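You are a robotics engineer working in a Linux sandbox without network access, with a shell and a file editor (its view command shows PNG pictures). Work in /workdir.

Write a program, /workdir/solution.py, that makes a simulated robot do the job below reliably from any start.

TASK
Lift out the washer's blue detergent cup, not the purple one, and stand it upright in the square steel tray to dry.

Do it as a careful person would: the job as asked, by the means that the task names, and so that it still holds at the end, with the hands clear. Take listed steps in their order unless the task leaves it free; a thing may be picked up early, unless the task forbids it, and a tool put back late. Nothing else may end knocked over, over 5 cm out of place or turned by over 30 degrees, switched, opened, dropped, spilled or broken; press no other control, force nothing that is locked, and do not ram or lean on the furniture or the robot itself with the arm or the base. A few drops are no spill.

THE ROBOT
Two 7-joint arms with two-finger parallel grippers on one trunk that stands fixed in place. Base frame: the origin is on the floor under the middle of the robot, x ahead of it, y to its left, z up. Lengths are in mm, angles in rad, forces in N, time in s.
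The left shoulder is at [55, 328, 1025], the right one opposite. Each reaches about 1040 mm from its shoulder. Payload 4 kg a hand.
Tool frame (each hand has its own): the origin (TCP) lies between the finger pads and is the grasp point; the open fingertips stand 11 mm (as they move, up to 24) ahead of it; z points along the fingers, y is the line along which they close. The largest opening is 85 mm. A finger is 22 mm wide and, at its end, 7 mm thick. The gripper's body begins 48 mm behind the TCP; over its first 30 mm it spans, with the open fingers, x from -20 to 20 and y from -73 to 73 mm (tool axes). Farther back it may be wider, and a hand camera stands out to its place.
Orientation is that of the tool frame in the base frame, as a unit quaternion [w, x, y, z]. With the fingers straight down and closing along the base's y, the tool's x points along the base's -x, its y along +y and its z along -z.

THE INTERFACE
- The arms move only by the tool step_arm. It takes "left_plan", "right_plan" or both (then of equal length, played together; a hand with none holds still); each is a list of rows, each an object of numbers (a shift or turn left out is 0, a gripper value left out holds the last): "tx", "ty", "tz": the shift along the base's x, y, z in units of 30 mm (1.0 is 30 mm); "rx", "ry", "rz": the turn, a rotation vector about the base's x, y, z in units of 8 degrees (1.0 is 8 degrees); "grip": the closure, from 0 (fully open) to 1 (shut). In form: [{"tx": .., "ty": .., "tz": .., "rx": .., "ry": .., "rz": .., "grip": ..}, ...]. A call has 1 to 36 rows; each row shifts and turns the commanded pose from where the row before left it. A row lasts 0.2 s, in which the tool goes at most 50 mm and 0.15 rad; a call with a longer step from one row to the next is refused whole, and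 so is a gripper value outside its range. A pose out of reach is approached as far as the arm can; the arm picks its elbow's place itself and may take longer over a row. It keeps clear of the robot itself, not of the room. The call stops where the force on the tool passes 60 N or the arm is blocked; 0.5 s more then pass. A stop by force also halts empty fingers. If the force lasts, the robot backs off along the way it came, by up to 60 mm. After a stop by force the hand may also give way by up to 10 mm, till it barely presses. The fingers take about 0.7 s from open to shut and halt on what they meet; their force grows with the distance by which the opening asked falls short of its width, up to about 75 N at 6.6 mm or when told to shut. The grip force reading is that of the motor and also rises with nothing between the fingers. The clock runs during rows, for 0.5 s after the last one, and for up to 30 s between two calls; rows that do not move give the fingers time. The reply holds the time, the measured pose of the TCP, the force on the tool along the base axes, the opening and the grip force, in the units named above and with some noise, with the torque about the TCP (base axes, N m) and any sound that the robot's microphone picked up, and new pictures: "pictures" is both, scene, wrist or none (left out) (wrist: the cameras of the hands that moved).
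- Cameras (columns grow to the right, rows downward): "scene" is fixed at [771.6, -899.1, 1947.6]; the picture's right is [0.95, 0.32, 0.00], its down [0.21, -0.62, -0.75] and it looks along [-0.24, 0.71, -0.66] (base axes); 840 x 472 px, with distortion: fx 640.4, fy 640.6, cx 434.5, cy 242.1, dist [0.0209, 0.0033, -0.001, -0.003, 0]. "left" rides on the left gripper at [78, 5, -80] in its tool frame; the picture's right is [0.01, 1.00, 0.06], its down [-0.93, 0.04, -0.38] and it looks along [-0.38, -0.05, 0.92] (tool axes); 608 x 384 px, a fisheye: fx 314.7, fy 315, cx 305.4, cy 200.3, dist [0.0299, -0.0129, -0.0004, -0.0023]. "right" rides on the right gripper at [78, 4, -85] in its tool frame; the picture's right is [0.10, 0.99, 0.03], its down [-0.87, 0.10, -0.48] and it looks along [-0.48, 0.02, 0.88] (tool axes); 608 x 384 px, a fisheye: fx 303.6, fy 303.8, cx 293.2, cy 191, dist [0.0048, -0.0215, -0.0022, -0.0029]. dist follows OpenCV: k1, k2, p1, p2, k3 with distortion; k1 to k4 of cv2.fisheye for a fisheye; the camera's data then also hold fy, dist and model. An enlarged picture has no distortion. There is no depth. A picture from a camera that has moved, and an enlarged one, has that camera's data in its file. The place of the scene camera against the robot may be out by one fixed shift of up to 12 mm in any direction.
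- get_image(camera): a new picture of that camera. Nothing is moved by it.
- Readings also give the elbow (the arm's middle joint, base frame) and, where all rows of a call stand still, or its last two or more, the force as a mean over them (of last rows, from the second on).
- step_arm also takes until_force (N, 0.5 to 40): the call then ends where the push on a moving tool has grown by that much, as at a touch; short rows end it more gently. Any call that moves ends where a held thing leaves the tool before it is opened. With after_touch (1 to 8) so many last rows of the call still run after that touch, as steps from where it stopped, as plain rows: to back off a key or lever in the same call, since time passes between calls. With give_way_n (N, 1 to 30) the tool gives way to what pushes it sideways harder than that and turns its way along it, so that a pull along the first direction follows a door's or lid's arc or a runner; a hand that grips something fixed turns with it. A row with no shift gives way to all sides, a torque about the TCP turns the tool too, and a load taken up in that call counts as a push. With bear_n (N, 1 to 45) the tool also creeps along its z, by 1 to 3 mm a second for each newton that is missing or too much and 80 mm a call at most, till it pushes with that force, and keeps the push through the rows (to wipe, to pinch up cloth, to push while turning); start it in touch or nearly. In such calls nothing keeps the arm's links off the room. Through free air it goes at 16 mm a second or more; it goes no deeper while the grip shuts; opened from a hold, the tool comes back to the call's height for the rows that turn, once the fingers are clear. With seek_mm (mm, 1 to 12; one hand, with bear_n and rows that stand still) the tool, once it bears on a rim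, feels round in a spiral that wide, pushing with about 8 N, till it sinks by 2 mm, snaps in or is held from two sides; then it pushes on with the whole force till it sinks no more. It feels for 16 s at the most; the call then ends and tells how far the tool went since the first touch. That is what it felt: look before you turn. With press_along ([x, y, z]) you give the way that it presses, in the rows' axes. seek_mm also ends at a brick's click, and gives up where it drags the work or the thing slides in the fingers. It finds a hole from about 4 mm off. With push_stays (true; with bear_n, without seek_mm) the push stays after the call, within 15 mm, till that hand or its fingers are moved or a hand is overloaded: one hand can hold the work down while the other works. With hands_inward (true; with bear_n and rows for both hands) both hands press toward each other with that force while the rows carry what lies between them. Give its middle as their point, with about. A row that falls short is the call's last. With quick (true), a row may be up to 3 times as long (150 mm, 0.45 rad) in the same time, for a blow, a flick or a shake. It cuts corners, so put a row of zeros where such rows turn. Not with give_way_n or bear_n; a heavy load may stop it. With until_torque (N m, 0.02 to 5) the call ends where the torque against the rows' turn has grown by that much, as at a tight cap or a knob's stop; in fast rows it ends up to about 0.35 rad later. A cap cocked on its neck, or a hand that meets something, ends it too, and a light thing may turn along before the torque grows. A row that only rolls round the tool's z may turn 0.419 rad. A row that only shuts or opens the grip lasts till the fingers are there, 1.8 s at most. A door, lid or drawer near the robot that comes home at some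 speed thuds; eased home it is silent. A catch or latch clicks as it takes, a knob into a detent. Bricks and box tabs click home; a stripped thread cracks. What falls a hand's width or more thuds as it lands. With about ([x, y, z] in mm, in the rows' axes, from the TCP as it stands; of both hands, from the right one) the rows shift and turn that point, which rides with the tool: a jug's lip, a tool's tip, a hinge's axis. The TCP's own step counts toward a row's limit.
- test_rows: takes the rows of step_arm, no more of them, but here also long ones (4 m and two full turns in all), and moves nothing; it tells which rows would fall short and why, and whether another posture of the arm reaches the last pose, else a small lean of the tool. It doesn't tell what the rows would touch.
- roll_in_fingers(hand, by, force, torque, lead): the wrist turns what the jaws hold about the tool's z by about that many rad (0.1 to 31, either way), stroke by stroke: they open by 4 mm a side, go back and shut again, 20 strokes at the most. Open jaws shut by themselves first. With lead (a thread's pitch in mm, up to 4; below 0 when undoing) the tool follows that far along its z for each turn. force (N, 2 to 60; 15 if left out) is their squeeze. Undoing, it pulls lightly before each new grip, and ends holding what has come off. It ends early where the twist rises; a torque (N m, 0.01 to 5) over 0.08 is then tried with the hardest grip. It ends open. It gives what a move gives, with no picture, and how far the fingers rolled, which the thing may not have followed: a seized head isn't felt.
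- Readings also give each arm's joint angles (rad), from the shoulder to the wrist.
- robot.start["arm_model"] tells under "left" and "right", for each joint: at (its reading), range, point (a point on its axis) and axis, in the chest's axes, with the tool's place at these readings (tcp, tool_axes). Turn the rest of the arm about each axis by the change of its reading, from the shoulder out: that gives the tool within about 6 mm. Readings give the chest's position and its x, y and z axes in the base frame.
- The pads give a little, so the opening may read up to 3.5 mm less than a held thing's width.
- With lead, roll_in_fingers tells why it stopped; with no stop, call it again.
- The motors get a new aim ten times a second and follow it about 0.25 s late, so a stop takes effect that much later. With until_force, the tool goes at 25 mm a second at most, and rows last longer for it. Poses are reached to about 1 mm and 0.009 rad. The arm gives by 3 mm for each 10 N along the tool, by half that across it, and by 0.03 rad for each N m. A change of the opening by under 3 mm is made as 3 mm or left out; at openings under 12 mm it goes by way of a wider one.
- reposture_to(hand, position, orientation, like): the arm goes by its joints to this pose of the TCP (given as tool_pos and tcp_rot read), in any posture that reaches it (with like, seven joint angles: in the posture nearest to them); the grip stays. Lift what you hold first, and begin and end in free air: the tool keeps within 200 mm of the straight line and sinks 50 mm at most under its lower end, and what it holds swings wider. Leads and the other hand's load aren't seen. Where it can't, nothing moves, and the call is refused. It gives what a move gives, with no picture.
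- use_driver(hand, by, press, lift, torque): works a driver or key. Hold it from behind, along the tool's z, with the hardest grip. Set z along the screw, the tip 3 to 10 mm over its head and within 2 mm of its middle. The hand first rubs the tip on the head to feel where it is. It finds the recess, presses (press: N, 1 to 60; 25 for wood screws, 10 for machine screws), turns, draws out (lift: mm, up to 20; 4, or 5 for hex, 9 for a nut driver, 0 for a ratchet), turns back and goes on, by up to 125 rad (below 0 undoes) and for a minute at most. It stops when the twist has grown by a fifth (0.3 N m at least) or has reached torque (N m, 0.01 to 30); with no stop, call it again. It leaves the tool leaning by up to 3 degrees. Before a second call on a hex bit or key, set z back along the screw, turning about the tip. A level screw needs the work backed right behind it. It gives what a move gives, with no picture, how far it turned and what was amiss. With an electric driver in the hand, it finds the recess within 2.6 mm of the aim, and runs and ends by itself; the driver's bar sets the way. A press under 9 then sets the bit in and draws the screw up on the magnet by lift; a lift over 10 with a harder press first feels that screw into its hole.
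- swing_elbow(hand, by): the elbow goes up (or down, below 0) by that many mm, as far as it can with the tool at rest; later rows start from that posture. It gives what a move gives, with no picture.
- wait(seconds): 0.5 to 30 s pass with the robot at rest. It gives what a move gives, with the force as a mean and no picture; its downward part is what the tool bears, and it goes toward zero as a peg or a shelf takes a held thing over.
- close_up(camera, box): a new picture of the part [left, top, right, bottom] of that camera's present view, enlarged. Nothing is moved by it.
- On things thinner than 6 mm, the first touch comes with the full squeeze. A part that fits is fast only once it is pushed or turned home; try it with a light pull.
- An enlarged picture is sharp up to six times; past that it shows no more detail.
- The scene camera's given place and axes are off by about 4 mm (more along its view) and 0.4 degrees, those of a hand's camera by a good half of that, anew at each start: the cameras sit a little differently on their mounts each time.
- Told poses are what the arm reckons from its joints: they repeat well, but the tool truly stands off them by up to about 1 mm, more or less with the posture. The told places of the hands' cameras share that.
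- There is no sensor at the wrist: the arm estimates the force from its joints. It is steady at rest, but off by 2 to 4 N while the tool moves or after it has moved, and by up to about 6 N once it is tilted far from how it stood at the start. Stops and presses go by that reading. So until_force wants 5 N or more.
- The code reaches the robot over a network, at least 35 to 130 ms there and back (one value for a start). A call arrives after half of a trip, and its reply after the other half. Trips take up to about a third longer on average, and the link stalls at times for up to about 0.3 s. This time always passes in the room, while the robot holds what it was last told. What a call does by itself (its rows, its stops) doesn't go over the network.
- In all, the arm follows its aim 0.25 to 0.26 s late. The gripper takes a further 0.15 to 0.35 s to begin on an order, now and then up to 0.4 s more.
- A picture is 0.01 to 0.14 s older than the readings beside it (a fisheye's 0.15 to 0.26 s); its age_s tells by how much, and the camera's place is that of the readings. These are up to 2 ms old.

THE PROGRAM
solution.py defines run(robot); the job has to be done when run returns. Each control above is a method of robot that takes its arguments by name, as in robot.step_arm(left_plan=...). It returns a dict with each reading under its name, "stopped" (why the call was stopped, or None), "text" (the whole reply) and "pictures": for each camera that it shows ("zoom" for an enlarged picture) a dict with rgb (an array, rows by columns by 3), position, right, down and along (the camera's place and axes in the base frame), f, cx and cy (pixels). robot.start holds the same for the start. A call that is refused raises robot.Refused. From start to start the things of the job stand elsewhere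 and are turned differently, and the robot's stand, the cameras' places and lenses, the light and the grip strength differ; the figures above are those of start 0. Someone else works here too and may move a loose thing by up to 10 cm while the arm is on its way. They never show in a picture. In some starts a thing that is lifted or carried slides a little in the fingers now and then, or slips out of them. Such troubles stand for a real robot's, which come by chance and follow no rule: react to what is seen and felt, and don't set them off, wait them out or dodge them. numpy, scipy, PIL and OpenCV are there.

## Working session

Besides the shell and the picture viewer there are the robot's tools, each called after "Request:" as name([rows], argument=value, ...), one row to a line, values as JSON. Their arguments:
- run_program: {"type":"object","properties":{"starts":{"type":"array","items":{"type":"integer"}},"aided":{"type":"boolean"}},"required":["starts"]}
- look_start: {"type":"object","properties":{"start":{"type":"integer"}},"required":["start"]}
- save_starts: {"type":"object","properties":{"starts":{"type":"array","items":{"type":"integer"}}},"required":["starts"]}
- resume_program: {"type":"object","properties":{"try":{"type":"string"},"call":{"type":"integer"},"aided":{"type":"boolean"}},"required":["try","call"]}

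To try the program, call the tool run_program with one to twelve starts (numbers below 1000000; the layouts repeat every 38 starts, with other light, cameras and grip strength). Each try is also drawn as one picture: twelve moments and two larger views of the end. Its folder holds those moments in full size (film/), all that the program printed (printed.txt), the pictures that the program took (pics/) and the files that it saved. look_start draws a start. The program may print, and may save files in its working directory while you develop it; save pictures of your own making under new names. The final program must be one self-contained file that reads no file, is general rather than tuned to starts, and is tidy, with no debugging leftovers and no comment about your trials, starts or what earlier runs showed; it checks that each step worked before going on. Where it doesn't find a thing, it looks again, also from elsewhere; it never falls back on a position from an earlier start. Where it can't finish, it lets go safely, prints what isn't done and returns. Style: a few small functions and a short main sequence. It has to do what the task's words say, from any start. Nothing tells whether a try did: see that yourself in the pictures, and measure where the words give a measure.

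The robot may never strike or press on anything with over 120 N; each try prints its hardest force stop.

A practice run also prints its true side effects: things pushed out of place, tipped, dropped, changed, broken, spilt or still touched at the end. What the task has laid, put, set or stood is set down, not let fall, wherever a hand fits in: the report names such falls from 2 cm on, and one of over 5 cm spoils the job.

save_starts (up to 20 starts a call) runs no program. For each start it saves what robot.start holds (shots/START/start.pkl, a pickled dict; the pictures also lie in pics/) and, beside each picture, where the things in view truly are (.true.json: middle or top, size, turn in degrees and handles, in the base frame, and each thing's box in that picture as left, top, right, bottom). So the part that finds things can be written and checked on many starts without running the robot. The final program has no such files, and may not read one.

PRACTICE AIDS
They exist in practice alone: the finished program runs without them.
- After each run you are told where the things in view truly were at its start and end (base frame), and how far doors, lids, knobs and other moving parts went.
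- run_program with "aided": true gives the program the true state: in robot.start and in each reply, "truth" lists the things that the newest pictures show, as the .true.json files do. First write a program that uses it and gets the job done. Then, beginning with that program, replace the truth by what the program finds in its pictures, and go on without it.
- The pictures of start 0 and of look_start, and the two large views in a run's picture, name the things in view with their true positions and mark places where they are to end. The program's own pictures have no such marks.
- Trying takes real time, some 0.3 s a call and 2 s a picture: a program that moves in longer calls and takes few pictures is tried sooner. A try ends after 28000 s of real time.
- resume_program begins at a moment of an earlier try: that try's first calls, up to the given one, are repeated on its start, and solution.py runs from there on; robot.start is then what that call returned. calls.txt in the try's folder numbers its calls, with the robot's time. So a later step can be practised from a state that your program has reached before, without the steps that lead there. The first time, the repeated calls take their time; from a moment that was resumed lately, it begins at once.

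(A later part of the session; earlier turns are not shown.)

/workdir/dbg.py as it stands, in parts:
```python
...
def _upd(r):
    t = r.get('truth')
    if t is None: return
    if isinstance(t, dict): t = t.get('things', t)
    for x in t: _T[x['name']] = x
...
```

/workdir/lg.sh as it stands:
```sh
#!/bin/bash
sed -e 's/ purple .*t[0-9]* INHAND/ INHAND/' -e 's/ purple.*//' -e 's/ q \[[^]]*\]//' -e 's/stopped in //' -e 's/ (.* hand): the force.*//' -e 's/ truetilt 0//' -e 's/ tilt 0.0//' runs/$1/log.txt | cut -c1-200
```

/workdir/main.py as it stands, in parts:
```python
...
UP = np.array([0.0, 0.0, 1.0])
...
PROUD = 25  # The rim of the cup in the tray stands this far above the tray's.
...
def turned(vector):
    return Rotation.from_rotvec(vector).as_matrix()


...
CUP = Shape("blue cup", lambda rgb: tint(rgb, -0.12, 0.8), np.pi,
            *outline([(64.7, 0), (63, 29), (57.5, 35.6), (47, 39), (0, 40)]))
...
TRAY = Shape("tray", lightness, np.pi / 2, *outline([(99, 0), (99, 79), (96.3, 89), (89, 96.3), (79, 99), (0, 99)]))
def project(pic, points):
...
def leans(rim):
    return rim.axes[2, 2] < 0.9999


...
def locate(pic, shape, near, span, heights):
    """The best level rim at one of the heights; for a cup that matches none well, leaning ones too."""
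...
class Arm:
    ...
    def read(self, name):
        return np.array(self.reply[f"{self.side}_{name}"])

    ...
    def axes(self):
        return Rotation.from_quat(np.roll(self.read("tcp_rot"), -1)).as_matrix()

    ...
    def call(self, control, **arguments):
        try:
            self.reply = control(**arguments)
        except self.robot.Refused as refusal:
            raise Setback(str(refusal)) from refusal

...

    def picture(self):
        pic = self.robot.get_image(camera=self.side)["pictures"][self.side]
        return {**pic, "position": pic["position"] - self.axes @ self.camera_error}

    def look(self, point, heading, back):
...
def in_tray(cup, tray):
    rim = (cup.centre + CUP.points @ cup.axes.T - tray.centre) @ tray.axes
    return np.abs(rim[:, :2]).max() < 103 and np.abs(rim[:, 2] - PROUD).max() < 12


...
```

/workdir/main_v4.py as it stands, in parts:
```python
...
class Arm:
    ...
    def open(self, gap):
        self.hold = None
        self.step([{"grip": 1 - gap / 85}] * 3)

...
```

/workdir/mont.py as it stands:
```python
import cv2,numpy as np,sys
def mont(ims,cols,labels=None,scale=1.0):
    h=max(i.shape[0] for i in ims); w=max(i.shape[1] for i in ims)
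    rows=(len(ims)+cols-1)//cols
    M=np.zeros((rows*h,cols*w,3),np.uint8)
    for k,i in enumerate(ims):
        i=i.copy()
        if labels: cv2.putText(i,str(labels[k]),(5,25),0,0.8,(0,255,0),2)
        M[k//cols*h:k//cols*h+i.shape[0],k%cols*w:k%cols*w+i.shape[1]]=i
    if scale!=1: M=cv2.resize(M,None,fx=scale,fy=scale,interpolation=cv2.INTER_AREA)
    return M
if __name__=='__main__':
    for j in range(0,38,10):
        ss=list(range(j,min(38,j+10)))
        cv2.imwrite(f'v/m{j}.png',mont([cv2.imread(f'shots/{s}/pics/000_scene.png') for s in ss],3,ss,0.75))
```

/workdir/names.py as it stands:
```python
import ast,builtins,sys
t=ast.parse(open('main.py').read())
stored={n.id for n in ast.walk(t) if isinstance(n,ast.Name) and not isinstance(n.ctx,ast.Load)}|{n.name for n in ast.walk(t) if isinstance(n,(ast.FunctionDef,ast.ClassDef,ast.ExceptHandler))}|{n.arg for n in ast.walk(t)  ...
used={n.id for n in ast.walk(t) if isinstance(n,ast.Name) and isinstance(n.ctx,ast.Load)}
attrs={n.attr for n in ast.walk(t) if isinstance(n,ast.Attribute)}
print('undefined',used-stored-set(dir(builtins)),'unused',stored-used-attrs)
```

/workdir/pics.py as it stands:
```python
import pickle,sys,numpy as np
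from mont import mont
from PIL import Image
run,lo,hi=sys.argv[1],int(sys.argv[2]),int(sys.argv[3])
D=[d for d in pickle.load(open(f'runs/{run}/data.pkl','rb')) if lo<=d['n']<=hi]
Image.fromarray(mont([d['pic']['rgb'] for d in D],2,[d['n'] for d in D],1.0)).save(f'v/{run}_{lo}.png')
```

View /workdir/v/a4041.png

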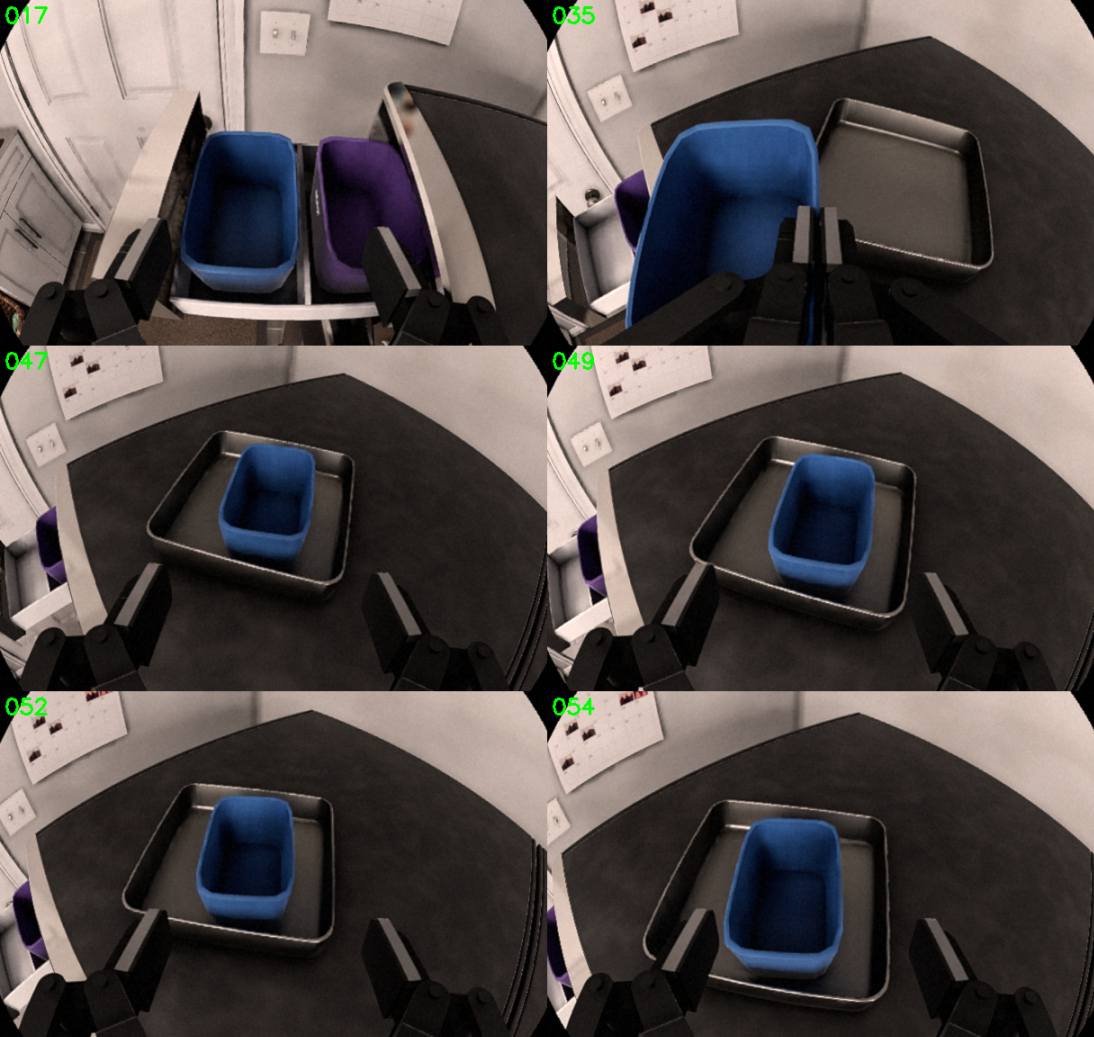

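```bash
cd /workdir && cat > chk.py <<'E'
import sys,glob,json,os,re,numpy as np
from PIL import Image
from main import *
np.set_printoptions(precision=1,suppress=True)
def load(f):
    d=json.load(open(f[:-4]+'.json')); d={k:(np.array(v) if isinstance(v,list) else v) for k,v in d.items()}
    d['rgb']=np.array(Image.open(f).convert('RGB')); return d
r='runs/038_start4041/pics/'
for z in (1274,1277,1280,1283,1286):
    cup=locate(load(r+'047_right.png'),CUP,np.array([860,-320,0.]),280,z+np.array([0,112]))
    tray=locate(load(r+'049_right.png'),TRAY,np.array([875,-311,0.]),280,[z+87])
    rim=(cup.centre+CUP.points@cup.axes.T-tray.centre)@tray.axes
    print(z,cup.centre,'%.2f'%cup.score,leans(cup),tray.centre,'%.2f'%tray.score,np.abs(rim[:,:2]).max().round(1),(rim[:,2]-25).mean().round(1))
E
python3 chk.py
```

```text
1274 [ 850.9 -319.7 1392.8] 0.68 False [ 882.2 -297.7 1362.6] 0.44 91.3 5.1
1277 [ 850.6 -319.7 1393. ] 0.69 False [ 882.1 -297.7 1362.8] 0.45 91.5 5.2
1280 [ 850.4 -319.7 1393.2] 0.70 False [ 878.3 -314.8 1362.6] 0.42 92.0 5.6
1283 [ 850.2 -319.6 1393.4] 0.69 False [ 871.6 -308.6 1381.5] 0.71 84.1 -13.2
1286 [ 849.9 -319.6 1393.6] 0.69 False [ 871.5 -308.6 1381.6] 0.73 84.3 -13.0
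```

Request:
save_starts(starts=[4041,4045])

```text
shots/4041: start.pkl, pics/000_scene.true.json, pics/000_right.true.json, pics/000_left.true.json
shots/4045: start.pkl, pics/000_scene.true.json, pics/000_right.true.json, pics/000_left.true.json
```

```bash
cd /workdir && sleep 3; python3 - <<'E'
import json,glob,collections
S=collections.defaultdict(set)
for f in glob.glob('shots/*/pics/*.true.json'):
    for x in json.load(open(f))['things']:
        if x['name'] in('steel tray','detergent cup'): S[(x['name'],tuple(x['size']))].add(int(f.split('/')[1]))
for k,v in sorted(S.items()): print(k,len(v),sorted(v)[-6:])
E
cat >> chk.py <<'E'
import cv2
from mont import mont
ims=[]
for f in sorted(glob.glob(r+'*_right.png')):
    n=os.path.basename(f)[:3]
    if n in ('000','010','015','017'): continue
    p=load(f); t=locate(p,TRAY,np.array([875,-311,0.]),100,[1350,1360,1370,1380,1390])
    print(n,p['position'],p['age_s'],t.centre,'%.2f'%t.score)
E
python3 chk.py | tail -n +6
```

```text
('detergent cup', (134.0, 84.0, 66.0)) 82 [1036, 1037, 3045, 3055, 4041, 4045]
('steel tray', (200.0, 200.0, 45.0)) 82 [1036, 1037, 3045, 3055, 4041, 4045]
012 [ 627.3 -306.3 1573.6] 0.225 [ 871.4 -308.9 1373.3] 0.70
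035 [ 676.1 -215.7 1577.9] 0.224 [ 871.9 -308.5 1371. ] 0.54
047 [ 646.  -318.4 1577.9] 0.23 [ 872.4 -310.  1366.4] 0.73
049 [ 676.7 -311.  1582.4] 0.223 [ 871.4 -308.6 1381.7] 0.75
052 [ 667.4 -314.8 1580.5] 0.221 [ 872.1 -309.2 1372.4] 0.74
054 [ 718.9 -321.9 1566.3] 0.243 [ 871.6 -309.8 1372.4] 0.75
071 [ 675.2 -215.6 1578.6] 0.217 [ 872.9 -310.1 1368.2] 0.54
083 [ 657.1 -310.1 1579.4] 0.22 [ 872.1 -309.3 1371.4] 0.73
085 [ 679.1 -312.4 1579.8] 0.243 [ 871.7 -309.9 1373.4] 0.74
```

```bash
cd /workdir && python3 - <<'E'
s=open('main.py').read()
old='''    def picture(self):
        pic = self.robot.get_image'''
new='''    def picture(self):
        """Pictures lag behind the readings, so the hand first comes to rest."""
        self.call(self.robot.wait, seconds=0.6)
        pic = self.robot.get_image'''
assert old in s; s=s.replace(old,new)
old="np.abs(rim[:, 2] - PROUD).max() < 12"
assert old in s; s=s.replace(old,"np.abs(rim[:, 2] - PROUD).max() < 16")
open('main.py','w').write(s)
E
python3 names.py; cat main.py dbg.py > solution.py
cat > errs.py <<'E'
import sys,glob,re,numpy as np
np.set_printoptions(precision=2,suppress=True)
for pre in sys.argv[1:]:
    for key,thr in (('fit deter 2',0.38),('fit steel 1',0.5)):
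        v=[]
        for p in pre.split(','):
          for f in glob.glob(f'runs/{p}_*/log.txt'):
            for l in open(f):
                m=re.search(r'score ([\d.]+) err \[([^\]]*)\]',l)
                if key in l and m and float(m[1])>thr and 'truetilt 0' in l: v.append([float(m[1])]+list(map(float,m[2].split())))
        v=np.array(v); print(pre,key,len(v),'mean',v.mean(0),'sd',v.std(0),'max',np.abs(v[:,1:]).max(0))
E
python3 errs.py 030,035,036
```

```text
undefined set() unused {'run', '__init__', '_'}
030,035,036 fit deter 2 57 mean [ 0.61 -0.44  0.44 -0.18] sd [0.06 2.53 0.76 2.33] max [5.5 2.5 6.1]
030,035,036 fit steel 1 75 mean [ 0.64  0.01  0.16 -0.75] sd [0.07 2.19 1.3  1.62] max [5.  3.2 5.4]
```

Request:
run_program(starts=[4041,4045,4038,4042,2021,4028], aided=true)

```text
start 4041: the program ran to its end; ended at 18 s after 8 calls; force stops 0; side effects: none; picture: runs/040_start4041/film.png
truly, at the start (base frame, mm): detergent cup middle [788.0, 94.0, 1247.0], turned -140.0 degrees; steel tray middle [875.0, -311.0, 1345.0], turned 167.0 degrees; washer program dial middle [512.0, -276.0, 1263.0], turned to 0.0 degrees (shut 0.0, open 280.0); dryer water drawer middle [368.0, -482.0, 1247.0], slid to 0.0 (shut 0.0, open 215.0); washer door middle [689.0, -142.0, 898.0], turned to 0.0 degrees (shut 0.0, open 105.0); dryer door middle [156.0, -581.0, 898.0], turned to 0.0 degrees (shut 0.0, open 105.0)
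truly, at the end (base frame, mm): detergent cup middle [788.0, 94.0, 1247.0], turned -140.0 degrees; steel tray middle [875.0, -311.0, 1345.0], turned 167.0 degrees; washer program dial middle [512.0, -276.0, 1263.0], turned to 0.0 degrees (shut 0.0, open 280.0); dryer water drawer middle [368.0, -482.0, 1247.0], slid to 0.0 (shut 0.0, open 215.0)
truly, parts that move: washer program dial turns from 0 (shut) to 280 (open) degrees: 0 at the start, 0 to 0 on the way, 0 at the end; dryer water drawer slides from 0 (shut) to 215 (open) mm: 0 at the start, 0 to 0 on the way, 0 at the end; washer door turns from 0 (shut) to 105 (open) degrees: 0 at the start, 0 to 0 on the way, 0 at the end; dryer door turns from 0 (shut) to 105 (open) degrees: 0 at the start, 0 to 0 on the way, 0 at the end
CRASH ibrate | IndexError: list index out of range

start 4045: the program ran to its end; ended at 18 s after 8 calls; force stops 0; side effects: none; picture: runs/040_start4045/film.png
truly, at the start (base frame, mm): detergent cup middle [754.0, 90.0, 1234.0], turned -140.0 degrees; steel tray middle [738.0, -299.0, 1331.0], turned -98.0 degrees; washer program dial middle [489.0, -288.0, 1250.0], turned to 0.0 degrees (shut 0.0, open 280.0); washer door middle [668.0, -157.0, 885.0], turned to 0.0 degrees (shut 0.0, open 105.0); washer dispenser drawer middle [741.0, 112.0, 1234.0], slid to 215.0 (shut 0.0, open 215.0)
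truly, at the end (base frame, mm): detergent cup middle [754.0, 90.0, 1234.0], turned -140.0 degrees; steel tray middle [738.0, -299.0, 1331.0], turned -98.0 degrees; washer program dial middle [489.0, -288.0, 1250.0], turned to 0.0 degrees (shut 0.0, open 280.0); washer dispenser drawer middle [741.0, 112.0, 1234.0], slid to 215.0 (shut 0.0, open 215.0)
truly, parts that move: washer program dial turns from 0 (shut) to 280 (open) degrees: 0 at the start, 0 to 0 on the way, 0 at the end; washer door turns from 0 (shut) to 105 (open) degrees: 0 at the start, 0 to 0 on the way, 0 at the end; washer dispenser drawer slides from 0 (shut) to 215 (open) mm: 215 at the start, 215 to 215 on the way, 215 at the end
CRASH ibrate | IndexError: list index out of range

start 4038: the program ran to its end; ended at 18 s after 8 calls; force stops 0; side effects: none; picture: runs/040_start4038/film.png
truly, at the start (base frame, mm): detergent cup middle [814.0, 186.0, 1238.0], turned -136.0 degrees; steel tray middle [876.0, -356.0, 1335.0], turned -23.0 degrees; dryer water drawer middle [446.0, -411.0, 1238.0], slid to 0.0 (shut 0.0, open 215.0); washer program dial middle [578.0, -196.0, 1254.0], turned to 0.0 degrees (shut 0.0, open 280.0); dryer door middle [241.0, -523.0, 889.0], turned to 0.0 degrees (shut 0.0, open 105.0)
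truly, at the end (base frame, mm): detergent cup middle [814.0, 186.0, 1238.0], turned -136.0 degrees; steel tray middle [876.0, -356.0, 1335.0], turned -23.0 degrees; washer program dial middle [578.0, -196.0, 1254.0], turned to 0.0 degrees (shut 0.0, open 280.0)
truly, parts that move: dryer water drawer slides from 0 (shut) to 215 (open) mm: 0 at the start, 0 to 0 on the way, 0 at the end; washer program dial turns from 0 (shut) to 280 (open) degrees: 0 at the start, 0 to 0 on the way, 0 at the end; dryer door turns from 0 (shut) to 105 (open) degrees: 0 at the start, 0 to 0 on the way, 0 at the end
CRASH ibrate | IndexError: list index out of range

start 4042: the program ran to its end; ended at 21 s after 8 calls; force stops 0; side effects: none; picture: runs/040_start4042/film.png
truly, at the start (base frame, mm): detergent cup middle [821.0, 88.0, 1242.0], turned -141.0 degrees; steel tray middle [861.0, -337.0, 1339.0], turned 40.0 degrees; washer door middle [700.0, -148.0, 893.0], turned to 0.0 degrees (shut 0.0, open 105.0)
truly, at the end (base frame, mm): detergent cup middle [821.0, 88.0, 1242.0], turned -141.0 degrees; steel tray middle [861.0, -337.0, 1339.0], turned 40.0 degrees
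truly, parts that move: washer door turns from 0 (shut) to 105 (open) degrees: 0 at the start, 0 to 0 on the way, 0 at the end
CRASH ibrate | IndexError: list index out of range

start 2021: the program ran to its end; ended at 23 s after 8 calls; force stops 0; side effects: none; picture: runs/040_start2021/film.png
truly, at the start (base frame, mm): detergent cup middle [748.0, 121.0, 1246.0], turned -134.0 degrees; steel tray middle [794.0, -139.0, 1343.0], turned 40.0 degrees; dryer water drawer middle [396.0, -482.0, 1246.0], slid to 0.0 (shut 0.0, open 215.0); washer program dial middle [517.0, -262.0, 1262.0], turned to 0.0 degrees (shut 0.0, open 280.0); washer start button middle [617.0, -167.0, 1233.0], slid to -0.0 (shut 0.0, open 2.0); dryer door middle [196.0, -604.0, 897.0], turned to 0.0 degrees (shut 0.0, open 105.0); washer dispenser drawer middle [735.0, 151.0, 1246.0], slid to 193.8 (shut 0.0, open 215.0); washer door middle [679.0, -110.0, 897.0], turned to 0.0 degrees (shut 0.0, open 105.0); washer temperature button middle [715.0, -64.0, 1233.0], slid to -0.0 (shut 0.0, open 2.0)
truly, at the end (base frame, mm): detergent cup middle [748.0, 121.0, 1246.0], turned -134.0 degrees; steel tray middle [794.0, -139.0, 1343.0], turned 40.0 degrees; washer program dial middle [517.0, -262.0, 1262.0], turned to 0.0 degrees (shut 0.0, open 280.0); washer temperature button middle [715.0, -64.0, 1233.0], slid to -0.0 (shut 0.0, open 2.0); dryer water drawer middle [396.0, -482.0, 1246.0], slid to 0.0 (shut 0.0, open 215.0); washer dispenser drawer middle [735.0, 151.0, 1246.0], slid to 193.8 (shut 0.0, open 215.0)
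truly, parts that move: dryer water drawer slides from 0 (shut) to 215 (open) mm: 0 at the start, 0 to 0 on the way, 0 at the end; washer program dial turns from 0 (shut) to 280 (open) degrees: 0 at the start, 0 to 0 on the way, 0 at the end; washer start button slides from 0 (shut) to 2 (open) mm: -0 at the start, -0 to -0 on the way, -0 at the end; dryer door turns from 0 (shut) to 105 (open) degrees: 0 at the start, 0 to 0 on the way, 0 at the end; washer dispenser drawer slides from 0 (shut) to 215 (open) mm: 193.8 at the start, 193.8 to 193.8 on the way, 193.8 at the end; washer door turns from 0 (shut) to 105 (open) degrees: 0 at the start, 0 to 0 on the way, 0 at the end; washer temperature button slides from 0 (shut) to 2 (open) mm: -0 at the start, -0 to -0 on the way, -0 at the end
CRASH ibrate | IndexError: list index out of range

start 4028: the program ran to its end; ended at 23 s after 8 calls; force stops 0; side effects: none; picture: runs/040_start4028/film.png
truly, at the start (base frame, mm): detergent cup middle [746.0, 45.0, 1244.0], turned -139.0 degrees; steel tray middle [611.0, -484.0, 1342.0], turned -116.0 degrees; washer door middle [645.0, -184.0, 895.0], turned to 0.0 degrees (shut 0.0, open 105.0)
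truly, at the end (base frame, mm): detergent cup middle [746.0, 45.0, 1244.0], turned -139.0 degrees; steel tray middle [611.0, -484.0, 1342.0], turned -116.0 degrees; softener cup middle [813.0, -31.0, 1244.0], turned -139.0 degrees
truly, parts that move: washer door turns from 0 (shut) to 105 (open) degrees: 0 at the start, 0 to 0 on the way, 0 at the end
CRASH ibrate | IndexError: list index out of range
```

```bash
cd /workdir && P=$(ls runs | tail -1 | cut -c1-3); echo $P; python3 errs.py $P; cp main.py solution.py
```

```text
040/workdir/errs.py:11: RuntimeWarning: Mean of empty slice.
  v=np.array(v); print(pre,key,len(v),'mean',v.mean(0),'sd',v.std(0),'max',np.abs(v[:,1:]).max(0))
numpy/_core/_methods.py:144: RuntimeWarning: invalid value encountered in scalar divide
  ret = ret.dtype.type(ret / rcount)
numpy/_core/_methods.py:222: RuntimeWarning: Degrees of freedom <= 0 for slice
  ret = _var(a, axis=axis, dtype=dtype, out=out, ddof=ddof,
numpy/_core/_methods.py:180: RuntimeWarning: invalid value encountered in divide
  arrmean = um.true_divide(arrmean, div, out=arrmean,
numpy/_core/_methods.py:214: RuntimeWarning: invalid value encountered in scalar divide
  ret = ret.dtype.type(ret / rcount)
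Traceback (most recent call last):
  File "/workdir/errs.py", line 11, in <module>
    v=np.array(v); print(pre,key,len(v),'mean',v.mean(0),'sd',v.std(0),'max',np.abs(v[:,1:]).max(0))
                                                                                    ~^^^^^^
IndexError: too many indices for array: array is 1-dimensional, but 2 were indexed
```

```bash
cd /workdir && tail -5 runs/040_start4041/log.txt | cut -c1-140; python3 - <<'E'
s=open('dbg.py').read()
s=s.replace("            _upd(r)\n","            _upd(r)\n            if k == 'wait': return r\n")
open('dbg.py','w').write(s)
E
cat main.py dbg.py > solution.py
```

```text
  File "solution.py", line 590, in g
    _D.append(dict(n=s.n, who=who, pic=list(r['pictures'].values())[0], truth=dict(_T), **_P))
                                       ~~~~~~~~~~~~~~~~~~~~~~~~~~~~^^^
IndexError: list index out of range
```

Request:
run_program(starts=[4041,4045,4038,4042,2021,4028], aided=true)

```text
start 4041: the program ran to its end; ended at 85 s after 49 calls; force stops 0; side effects: none; picture: runs/041_start4041/film.png
truly, at the start (base frame, mm): detergent cup middle [788.0, 94.0, 1247.0], turned -140.0 degrees; steel tray middle [875.0, -311.0, 1345.0], turned 167.0 degrees; washer program dial middle [512.0, -276.0, 1263.0], turned to 0.0 degrees (shut 0.0, open 280.0); dryer water drawer middle [368.0, -482.0, 1247.0], slid to 0.0 (shut 0.0, open 215.0); washer door middle [689.0, -142.0, 898.0], turned to 0.0 degrees (shut 0.0, open 105.0); dryer door middle [156.0, -581.0, 898.0], turned to 0.0 degrees (shut 0.0, open 105.0)
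truly, at the end (base frame, mm): detergent cup middle [866.0, -309.0, 1359.0], turned 174.0 degrees; steel tray middle [875.0, -311.0, 1345.0], turned 167.0 degrees; washer program dial middle [512.0, -276.0, 1263.0], turned to 0.0 degrees (shut 0.0, open 280.0); washer start button middle [621.0, -192.0, 1234.0], slid to -0.0 (shut 0.0, open 2.0); dryer water drawer middle [368.0, -482.0, 1247.0], slid to 0.0 (shut 0.0, open 215.0)
truly, parts that move: washer program dial turns from 0 (shut) to 280 (open) degrees: 0 at the start, 0 to 0 on the way, 0 at the end; dryer water drawer slides from 0 (shut) to 215 (open) mm: 0 at the start, 0 to 0 on the way, 0 at the end; washer door turns from 0 (shut) to 105 (open) degrees: 0 at the start, 0 to 0 on the way, 0 at the end; dryer door turns from 0 (shut) to 105 (open) degrees: 0 at the start, 0 to 0 on the way, 0 at the end; washer dispenser drawer slides from 0 (shut) to 215 (open) mm: 201.4 at the start, 201.4 to 201.4 on the way, 201.4 at the end; washer power button slides from 0 (shut) to 2 (open) mm: -0 at the start, -0 to -0 on the way, -0 at the end; washer temperature button slides from 0 (shut) to 2 (open) mm: -0 at the start, -0 to -0 on the way, -0 at the end; washer start button slides from 0 (shut) to 2 (open) mm: -0 at the start, -0 to -0 on the way, -0 at the end
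=strad p27 -0.4 | =strad p27 +5.7* | =stand p27 +15.9* | The blue cup stands upright in the tray.

start 4045: the program ran to its end; ended at 223 s after 141 calls; force stops 0; side effects: none; picture: runs/041_start4045/film.png
truly, at the start (base frame, mm): detergent cup middle [754.0, 90.0, 1234.0], turned -140.0 degrees; steel tray middle [738.0, -299.0, 1331.0], turned -98.0 degrees; washer program dial middle [489.0, -288.0, 1250.0], turned to 0.0 degrees (shut 0.0, open 280.0); washer door middle [668.0, -157.0, 885.0], turned to 0.0 degrees (shut 0.0, open 105.0); washer dispenser drawer middle [741.0, 112.0, 1234.0], slid to 215.0 (shut 0.0, open 215.0)
truly, at the end (base frame, mm): detergent cup middle [735.0, -299.0, 1346.0], turned 177.0 degrees; steel tray middle [738.0, -299.0, 1331.0], turned -98.0 degrees; washer program dial middle [489.0, -288.0, 1250.0], turned to 0.0 degrees (shut 0.0, open 280.0); washer start button middle [599.0, -206.0, 1221.0], slid to -0.0 (shut 0.0, open 2.0); washer signal button middle [643.0, -170.0, 1221.0], slid to -0.0 (shut 0.0, open 2.0); washer dispenser drawer middle [741.0, 112.0, 1234.0], slid to 215.0 (shut 0.0, open 215.0)
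truly, parts that move: washer program dial turns from 0 (shut) to 280 (open) degrees: 0 at the start, 0 to 0 on the way, 0 at the end; washer door turns from 0 (shut) to 105 (open) degrees: 0 at the start, 0 to 0 on the way, 0 at the end; washer dispenser drawer slides from 0 (shut) to 215 (open) mm: 215 at the start, 215 to 215 on the way, 215 at the end; washer temperature button slides from 0 (shut) to 2 (open) mm: -0 at the start, -0 to -0 on the way, -0 at the end; washer power button slides from 0 (shut) to 2 (open) mm: -0 at the start, -0 to -0 on the way, -0 at the end; washer spin speed button slides from 0 (shut) to 2 (open) mm: -0 at the start, -0 to -0 on the way, -0 at the end; washer signal button slides from 0 (shut) to 2 (open) mm: -0 at the start, -0 to -0 on the way, -0 at the end; washer start button slides from 0 (shut) to 2 (open) mm: -0 at the start, -0 to -0 on the way, -0 at the end
=strad p36 +12.6* | =strad p36 +36.5* | Setback: the fingers did not get down over the cup's wall | =strad p35 +12.6* | =strad p35 +36.5* | Setback: the fingers did not get down over the cup's wall | =strad p35 +11.9* | =strad p35 +35.6* | Setback: the fingers did not get down over the cup's wall | =strad p35 +11.6* | =strad p35 +35.4* | Setback: the fingers did not get down over the cup's wall | =strad p40 -1.2 | =strad p40 +5.5* | =stand p40 +16.3* | The blue cup stands upright in the tray.

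start 4038: the program ran to its end; ended at 93 s after 52 calls; force stops 0; side effects: none; picture: runs/041_start4038/film.png
truly, at the start (base frame, mm): detergent cup middle [814.0, 186.0, 1238.0], turned -136.0 degrees; steel tray middle [876.0, -356.0, 1335.0], turned -23.0 degrees; dryer water drawer middle [446.0, -411.0, 1238.0], slid to 0.0 (shut 0.0, open 215.0); washer program dial middle [578.0, -196.0, 1254.0], turned to 0.0 degrees (shut 0.0, open 280.0); dryer door middle [241.0, -523.0, 889.0], turned to 0.0 degrees (shut 0.0, open 105.0)
truly, at the end (base frame, mm): detergent cup middle [875.0, -354.0, 1350.0], turned 171.0 degrees; steel tray middle [876.0, -356.0, 1335.0], turned -23.0 degrees; washer program dial middle [578.0, -196.0, 1254.0], turned to 0.0 degrees (shut 0.0, open 280.0); washer start button middle [681.0, -106.0, 1225.0], slid to -0.0 (shut 0.0, open 2.0)
truly, parts that move: dryer water drawer slides from 0 (shut) to 215 (open) mm: 0 at the start, 0 to 0 on the way, 0 at the end; washer program dial turns from 0 (shut) to 280 (open) degrees: 0 at the start, 0 to 0 on the way, 0 at the end; dryer door turns from 0 (shut) to 105 (open) degrees: 0 at the start, 0 to 0 on the way, 0 at the end; washer dispenser drawer slides from 0 (shut) to 215 (open) mm: 209.3 at the start, 209.3 to 209.3 on the way, 209.3 at the end; washer temperature button slides from 0 (shut) to 2 (open) mm: -0 at the start, -0 to -0 on the way, -0 at the end; washer power button slides from 0 (shut) to 2 (open) mm: -0 at the start, -0 to -0 on the way, -0 at the end; washer door turns from 0 (shut) to 105 (open) degrees: 0 at the start, 0 to 0 on the way, 0 at the end; washer start button slides from 0 (shut) to 2 (open) mm: -0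 at the start, -0 to -0 on the way, -0 at the end
=strad p22 +0.4 | =strad p22 +7.6* | =stand p22 +16.1* | The blue cup stands upright in the tray.

start 4042: the program ran to its end; ended at 121 s after 71 calls; force stops 0; side effects: none; picture: runs/041_start4042/film.png
truly, at the start (base frame, mm): detergent cup middle [821.0, 88.0, 1242.0], turned -141.0 degrees; steel tray middle [861.0, -337.0, 1339.0], turned 40.0 degrees; washer door middle [700.0, -148.0, 893.0], turned to 0.0 degrees (shut 0.0, open 105.0)
truly, at the end (base frame, mm): detergent cup middle [864.0, -345.0, 1354.0], turned 169.0 degrees; steel tray middle [861.0, -337.0, 1339.0], turned 40.0 degrees; washer program dial middle [519.0, -277.0, 1258.0], turned to 0.0 degrees (shut 0.0, open 280.0)
truly, parts that move: washer door turns from 0 (shut) to 105 (open) degrees: 0 at the start, 0 to 0 on the way, 0 at the end; washer dispenser drawer slides from 0 (shut) to 215 (open) mm: 192.4 at the start, 192.4 to 192.6 on the way, 192.6 at the end; washer power button slides from 0 (shut) to 2 (open) mm: -0 at the start, -0 to -0 on the way, -0 at the end; washer signal button slides from 0 (shut) to 2 (open) mm: -0 at the start, -0 to -0 on the way, -0 at the end; washer program dial turns from 0 (shut) to 280 (open) degrees: 0 at the start, 0 to 0 on the way, 0 at the end
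=strad p30 +0.2 | =strad p30 +7.1* | Setback: stopped in row 4 (right hand): the held thing left the tool; the commanded pose is now the measured one | =strad p29 +0.6 | =strad p29 +7.0* | =stand p29 +31.0* | The blue cup stands upright in the tray.

start 2021: the program ran to its end; ended at 91 s after 52 calls; force stops 0; side effects: none; picture: runs/041_start2021/film.png
truly, at the start (base frame, mm): detergent cup middle [748.0, 121.0, 1246.0], turned -134.0 degrees; steel tray middle [794.0, -139.0, 1343.0], turned 40.0 degrees; dryer water drawer middle [396.0, -482.0, 1246.0], slid to 0.0 (shut 0.0, open 215.0); washer program dial middle [517.0, -262.0, 1262.0], turned to 0.0 degrees (shut 0.0, open 280.0); washer start button middle [617.0, -167.0, 1233.0], slid to -0.0 (shut 0.0, open 2.0); dryer door middle [196.0, -604.0, 897.0], turned to 0.0 degrees (shut 0.0, open 105.0); washer dispenser drawer middle [735.0, 151.0, 1246.0], slid to 193.8 (shut 0.0, open 215.0); washer door middle [679.0, -110.0, 897.0], turned to 0.0 degrees (shut 0.0, open 105.0); washer temperature button middle [715.0, -64.0, 1233.0], slid to -0.0 (shut 0.0, open 2.0)
truly, at the end (base frame, mm): detergent cup middle [789.0, -143.0, 1358.0], turned -173.0 degrees; steel tray middle [794.0, -139.0, 1343.0], turned 40.0 degrees; washer program dial middle [517.0, -262.0, 1262.0], turned to 0.0 degrees (shut 0.0, open 280.0); washer start button middle [617.0, -167.0, 1233.0], slid to -0.0 (shut 0.0, open 2.0); washer signal button middle [655.0, -125.0, 1233.0], slid to -0.0 (shut 0.0, open 2.0); washer spin speed button middle [685.0, -94.0, 1233.0], slid to -0.0 (shut 0.0, open 2.0); washer temperature button middle [715.0, -64.0, 1233.0], slid to -0.0 (shut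 0.0, open 2.0); dryer water drawer middle [396.0, -482.0, 1246.0], slid to 0.0 (shut 0.0, open 215.0); washer power button middle [748.0, -30.0, 1233.0], slid to -0.0 (shut 0.0, open 2.0); washer dispenser drawer middle [735.0, 151.0, 1246.0], slid to 193.8 (shut 0.0, open 215.0)
truly, parts that move: dryer water drawer slides from 0 (shut) to 215 (open) mm: 0 at the start, 0 to 0 on the way, 0 at the end; washer program dial turns from 0 (shut) to 280 (open) degrees: 0 at the start, 0 to 0 on the way, 0 at the end; washer start button slides from 0 (shut) to 2 (open) mm: -0 at the start, -0 to -0 on the way, -0 at the end; dryer door turns from 0 (shut) to 105 (open) degrees: 0 at the start, 0 to 0 on the way, 0 at the end; washer dispenser drawer slides from 0 (shut) to 215 (open) mm: 193.8 at the start, 193.8 to 193.8 on the way, 193.8 at the end; washer door turns from 0 (shut) to 105 (open) degrees: 0 at the start, 0 to 0 on the way, 0 at the end; washer temperature button slides from 0 (shut) to 2 (open) mm: -0 at the start, -0 to -0 on the way, -0 at the end; washer power button slides from 0 (shut) to 2 (open) mm: -0 at the start, -0 to -0 on the way, -0 at the end
=strad p35 +0.6 | =strad p35 +7.9* | =stand p35 +16.7* | The blue cup stands upright in the tray.

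start 4028: the program ran to its end; ended at 99 s after 51 calls; force stops 0; side effects: none; picture: runs/041_start4028/film.png
truly, at the start (base frame, mm): detergent cup middle [746.0, 45.0, 1244.0], turned -139.0 degrees; steel tray middle [611.0, -484.0, 1342.0], turned -116.0 degrees; washer door middle [645.0, -184.0, 895.0], turned to 0.0 degrees (shut 0.0, open 105.0)
truly, at the end (base frame, mm): detergent cup middle [609.0, -484.0, 1356.0], turned 164.0 degrees; steel tray middle [611.0, -484.0, 1342.0], turned -116.0 degrees
truly, parts that move: washer door turns from 0 (shut) to 105 (open) degrees: 0 at the start, 0 to 0 on the way, 0 at the end; washer program dial turns from 0 (shut) to 280 (open) degrees: 0 at the start, 0 to 0 on the way, 0 at the end; washer dispenser drawer slides from 0 (shut) to 215 (open) mm: 189.8 at the start, 189.8 to 189.8 on the way, 189.8 at the end; washer power button slides from 0 (shut) to 2 (open) mm: -0 at the start, -0 to -0 on the way, -0 at the end; dryer water drawer slides from 0 (shut) to 215 (open) mm: 0 at the start, 0 to 0 on the way, 0 at the end
=strad p42 -0.5 | =strad p42 +6.2* | =stand p42 +30.3* | The blue cup stands upright in the tray.
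```

```bash
cd /workdir && P=$(ls runs | tail -1 | cut -c1-3); echo $P; python3 errs.py $P 2>&1 | tail -3; cp main.py solution.py
```

```text
041
041 fit deter 2 10 mean [  0.56  -8.2  -28.19  11.32] sd [ 0.11 11.82 45.1  16.98] max [26.4 97.1 37.6]
041 fit steel 1 23 mean [ 0.64  0.35  1.81 -0.86] sd [0.07 2.24 0.7  1.58] max [3.2 3.1 2.8]
```

```bash
cd /workdir && ./lg.sh 041_start4045 | sed -e 's/ tray \[.*//' | grep -v "get_clear\|fit steel\|rise\|elbow" | cut -c1-140 | head -24; python3 pics.py 041_start4045 1 18
```

```text
1 PIC scene_close_up/spot_drawer cup [ 754.   90. 1234.] y-140 t0
5 move/perch t 14.2 [ 625.4 -332.4 1489.6] h-0 p20 gap 85.1 F [ 0.4  2.4 -2.4]  
9 PIC calibrate/get_ready cup [ 754.   90. 1234.] y-140 t0
10 move/look t 19.3 [ 625.5 -332.3 1471.2] h-0 p24 gap 85.1 F [ 0.2  2.3 -1.6]  
12 PIC look/find cup [ 754.   90. 1234.] y-140 t0
13 move/look t 25.5 [ 661.6  -25.8 1471. ] h40 p24 gap 85.1 F [ 0.1  0.8 -1.1]  
15 PIC look/look_closely cup [ 754.   90. 1234.] y-140 t0
    fit deter 1 [ 751.2   88.1 1269.1] yaw 40.9 score 0.51 err [-3.4  0.4  2.1] yaw 0.9
    fit deter 1 [ 750.6   87.6 1270.3] yaw 40.8 score 0.53 err [-4.2  0.3  3.3] yaw 0.8
    fit deter 1 [ 801.    -0.1 1297.7] yaw 39.0 score 0.56 err [-21.7 -99.2  30.7] yaw -1.0
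16 move/look t 29.8 [ 748.7  -69.  1363.1] h40 p24 gap 85.1 F [-0.1  1.2 -0.9]  
18 PIC look/look_closely cup [ 754.   90. 1234.] y-140 t0
    fit deter 2 [ 796.2   -0.7 1303.6] yaw 36.0 score 0.38 err [-26.6 -96.5  36.6] yaw -4.0
    fit softe 2 [ 843.3  -59.2 1300.8] yaw 34.8 score 0.07 err [-30.9 -64.6  33.8] yaw -4.2
19 set_gap/straddle t 33.6 [ 748.7  -68.9 1362. ] h40 p24 gap 12.2 F [-0.4  1.2 -0.7]  
20 move/straddle t 35.9 [ 810.6  -42.4 1336.4] h36 p31 gap 12.2 F [ 0.1  1.7 -1.5]  
21 feel/_f t 37.9 [ 809.9  -42.5 1330.8] h36 p32 gap 12.2 F [0.1 1.5 0.5] STOP row 7
=strad p36 +12.6*
22 set_gap/straddle t 40.3 [ 810.8  -41.8 1330.9] h36 p32 gap 0.0 F [-0.9  1.1  0. ]  
23 move/straddle t 41.3 [ 808.5  -37.9 1331.5] h36 p31 gap 0.0 F [ 0.   0.9 -0.7]  
24 set_gap/straddle t 42.9 [ 808.4  -37.9 1331.7] h36 p31 gap 12.2 F [ 0.   0.9 -0.7]  
25 feel/_f t 44.6 [ 809.   -38.4 1330.7] h36 p32 gap 12.2 F [-0.7  0.8 -0.1] STOP row 5
=strad p36 +36.5*
Setback: the fingers did not get down over the cup's wall
```

View /workdir/v/041_start4045_1.png

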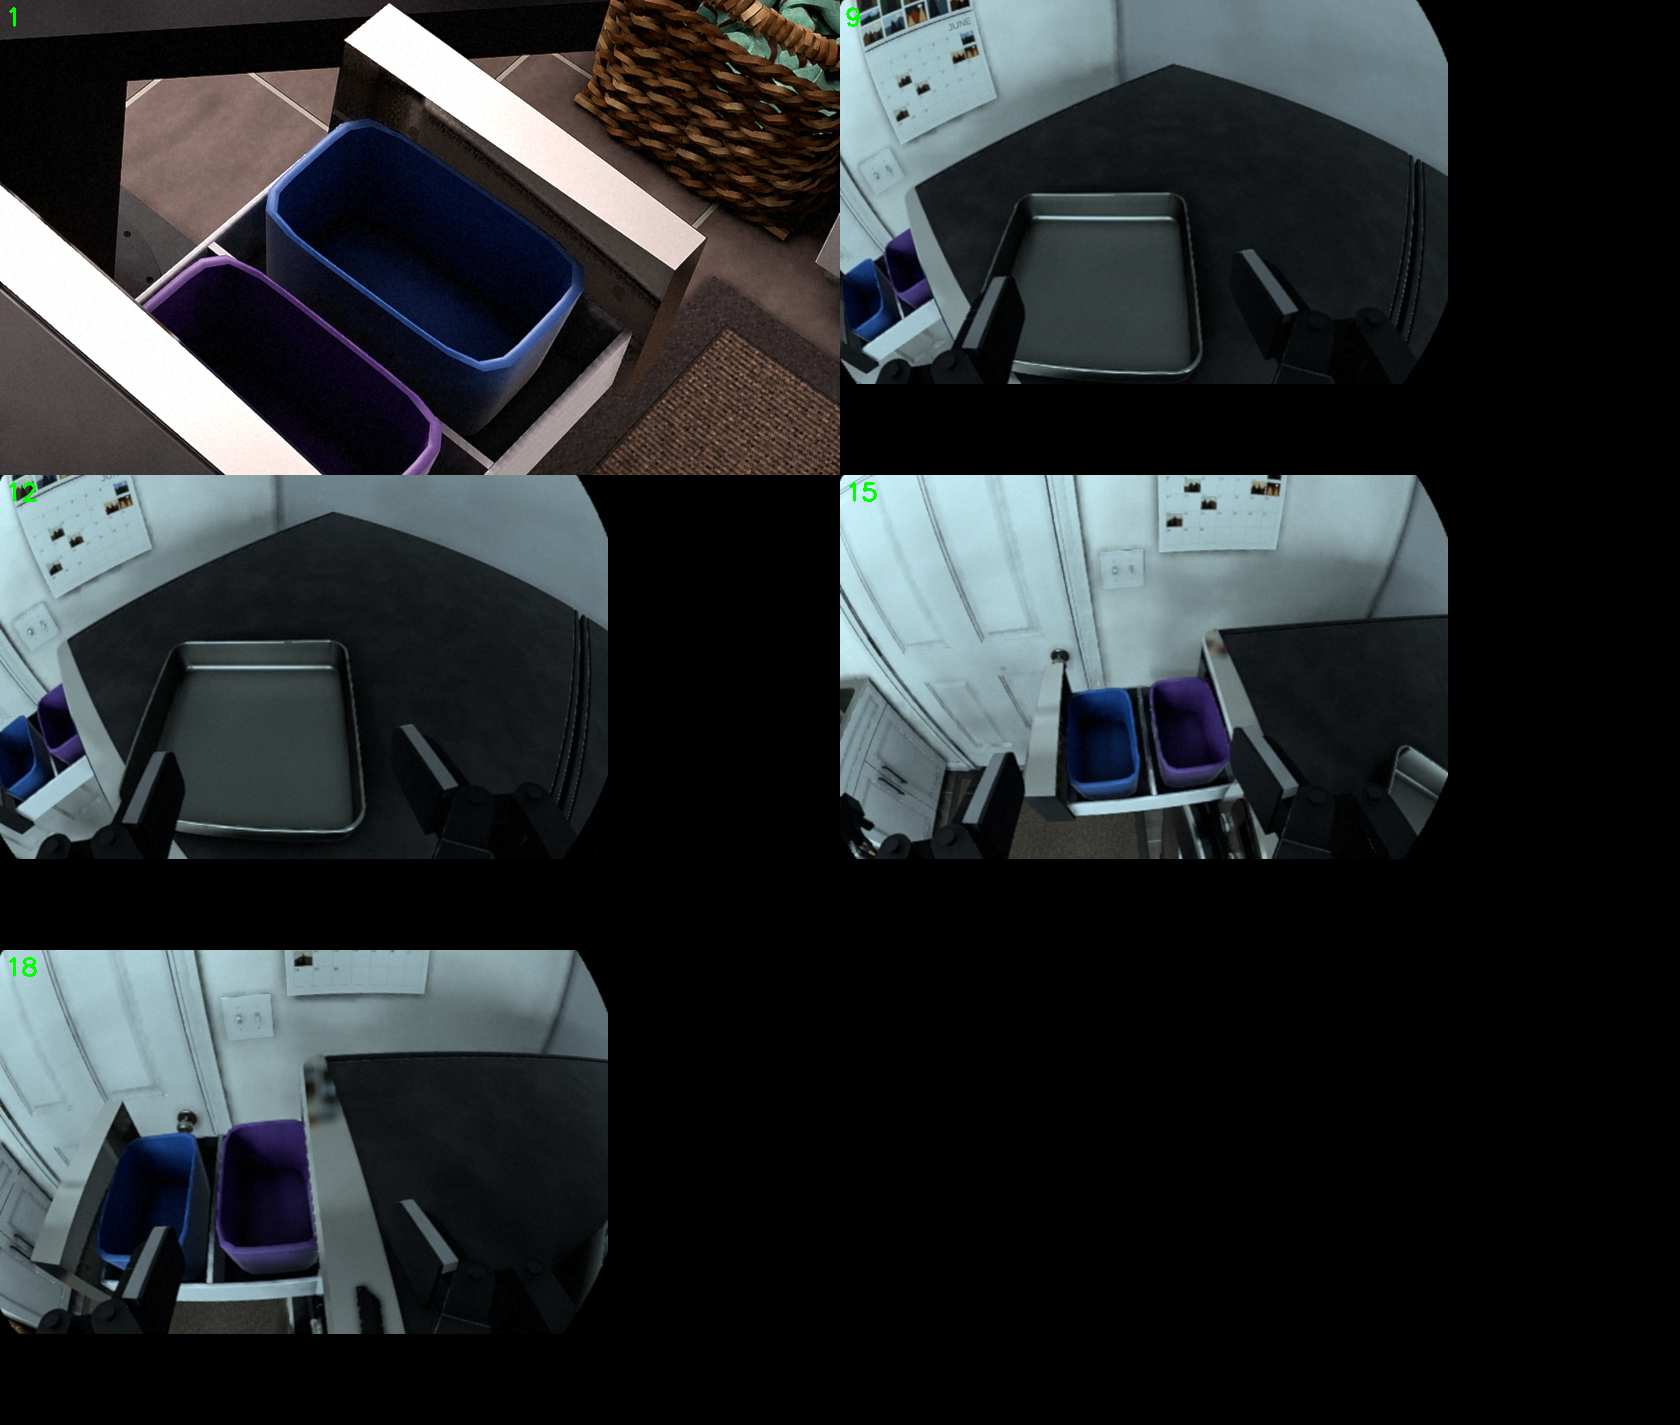

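```bash
cd /workdir && cmp main.py solution.py; cat > hue.py <<'E'
import glob,pickle,json,numpy as np,cv2
from PIL import Image
from main import *
np.set_printoptions(precision=2,suppress=True,linewidth=200)
def cast(rgb):
    px=rgb[::4,::4].reshape(-1,3).astype(np.float32)
    px=px[(px.min(axis=1)>20)&(px.max(axis=1)<250)]
    return np.median(px/px.mean(axis=1,keepdims=True),axis=0)
def rimhue(pic,x,g):
    im=cv2.GaussianBlur(pic['rgb'].astype(np.float32),(0,0),0.7)/g
    P=np.array(x['centre'])+33*UP+CUP.points@turned(np.radians(x['yaw'])*UP).T
    c=cv2.remap(im.astype(np.float32),project(pic,P[None]),None,cv2.INTER_LINEAR)[0]
    r,gg,b=c.T; v=(b-np.minimum(r,gg))/(b+12); ok=(v>0.33)&(b>50)
    if ok.sum()<60: return np.nan
    return np.median(((gg-r)/np.maximum(b-np.minimum(r,gg),1))[ok])
def rows(items):
    out=[];names=[]
    for name,pic,T in items:
        g=cast(pic['rgb']); b=T.get('detergent cup')
        if not b or b['tilt']: continue
        ax=turned(np.radians(b['yaw'])*UP)
        p=T.get('softener cup') or {**b,'centre':np.array(b['centre'])+102*ax[:,1]}
        out.append([rimhue(pic,b,1),rimhue(pic,p,1),rimhue(pic,b,g),rimhue(pic,p,g),*g]); names.append(name)
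    return np.array(out),names
def wrist():
    for f in sorted(glob.glob('runs/*/data.pkl')):
        try: D=[d for d in pickle.load(open(f,'rb')) if 'look_closely' in d['who']]
        except Exception: continue
        for d in D[:2]: yield f.split('/')[1],d['pic'],d['truth']
def scene():
    for f in sorted(glob.glob('shots/*/pics/000_scene.true.json')):
        T={x['name']:x for x in json.load(open(f))['things']}
        yield f.split('/')[1],pickle.load(open(f.split('/pics')[0]+'/start.pkl','rb'))['pictures']['scene'],T
def zoom():
    for f in sorted(glob.glob('runs/*/data.pkl')):
        try: D=[d for d in pickle.load(open(f,'rb')) if 'scene_close_up' in d['who']]
        except Exception: continue
        for d in D[:1]: yield f.split('/')[1],d['pic'],d['truth']
if __name__=='__main__':
  for nm,it in (('wrist',wrist),('scene',scene),('zoom',zoom)):
    v,n=rows(it()); print(nm,len(v),len({x.split('start')[-1] for x in n}),'blue purple | balanced blue purple | cast')
    for q in (0,5,50,95,100): print('  ',q,np.nanpercentile(v,q,axis=0))
E
python3 hue.py
```

```text
wrist 160 53 blue purple | balanced blue purple | cast
   0 [ 0.25 -0.79  0.28 -0.5   0.88  0.95  0.91]
   5 [ 0.3  -0.59  0.3  -0.46  0.95  0.96  0.93]
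   50 [ 0.35 -0.38  0.35 -0.4   1.    0.99  1.01]
   95 [ 0.4  -0.25  0.41 -0.34  1.07  1.04  1.05]
   100 [ 0.46 -0.12  0.44 -0.13  1.09  1.05  1.08]
scene 82 82 blue purple | balanced blue purple | cast
   0 [ 0.21 -0.46 -0.37 -0.41  0.93  0.94  0.89]
   5 [ 0.24 -0.43  0.28 -0.39  0.96  0.95  0.92]
   50 [ 0.32 -0.27  0.35 -0.31  1.03  0.98  0.99]
   95 [ 0.43 -0.2   0.4  -0.29  1.1   1.04  1.05]
   100 [ 0.48 -0.19  0.42 -0.29  1.16  1.05  1.11]
zoom 90 55 blue purple | balanced blue purple | cast
   0 [ 0.26 -0.34 -0.3  -0.38  0.95  0.93  0.86]
   5 [ 0.26 -0.34  0.21 -0.38  0.98  0.95  0.9 ]
   50 [ 0.33 -0.34  0.33 -0.38  1.04  0.98  0.97]
   95 [ 0.4  -0.34  0.42 -0.29  1.12  1.03  1.05]
   100 [ 0.49 -0.34  0.42 -0.28  1.15  1.04  1.05]
```

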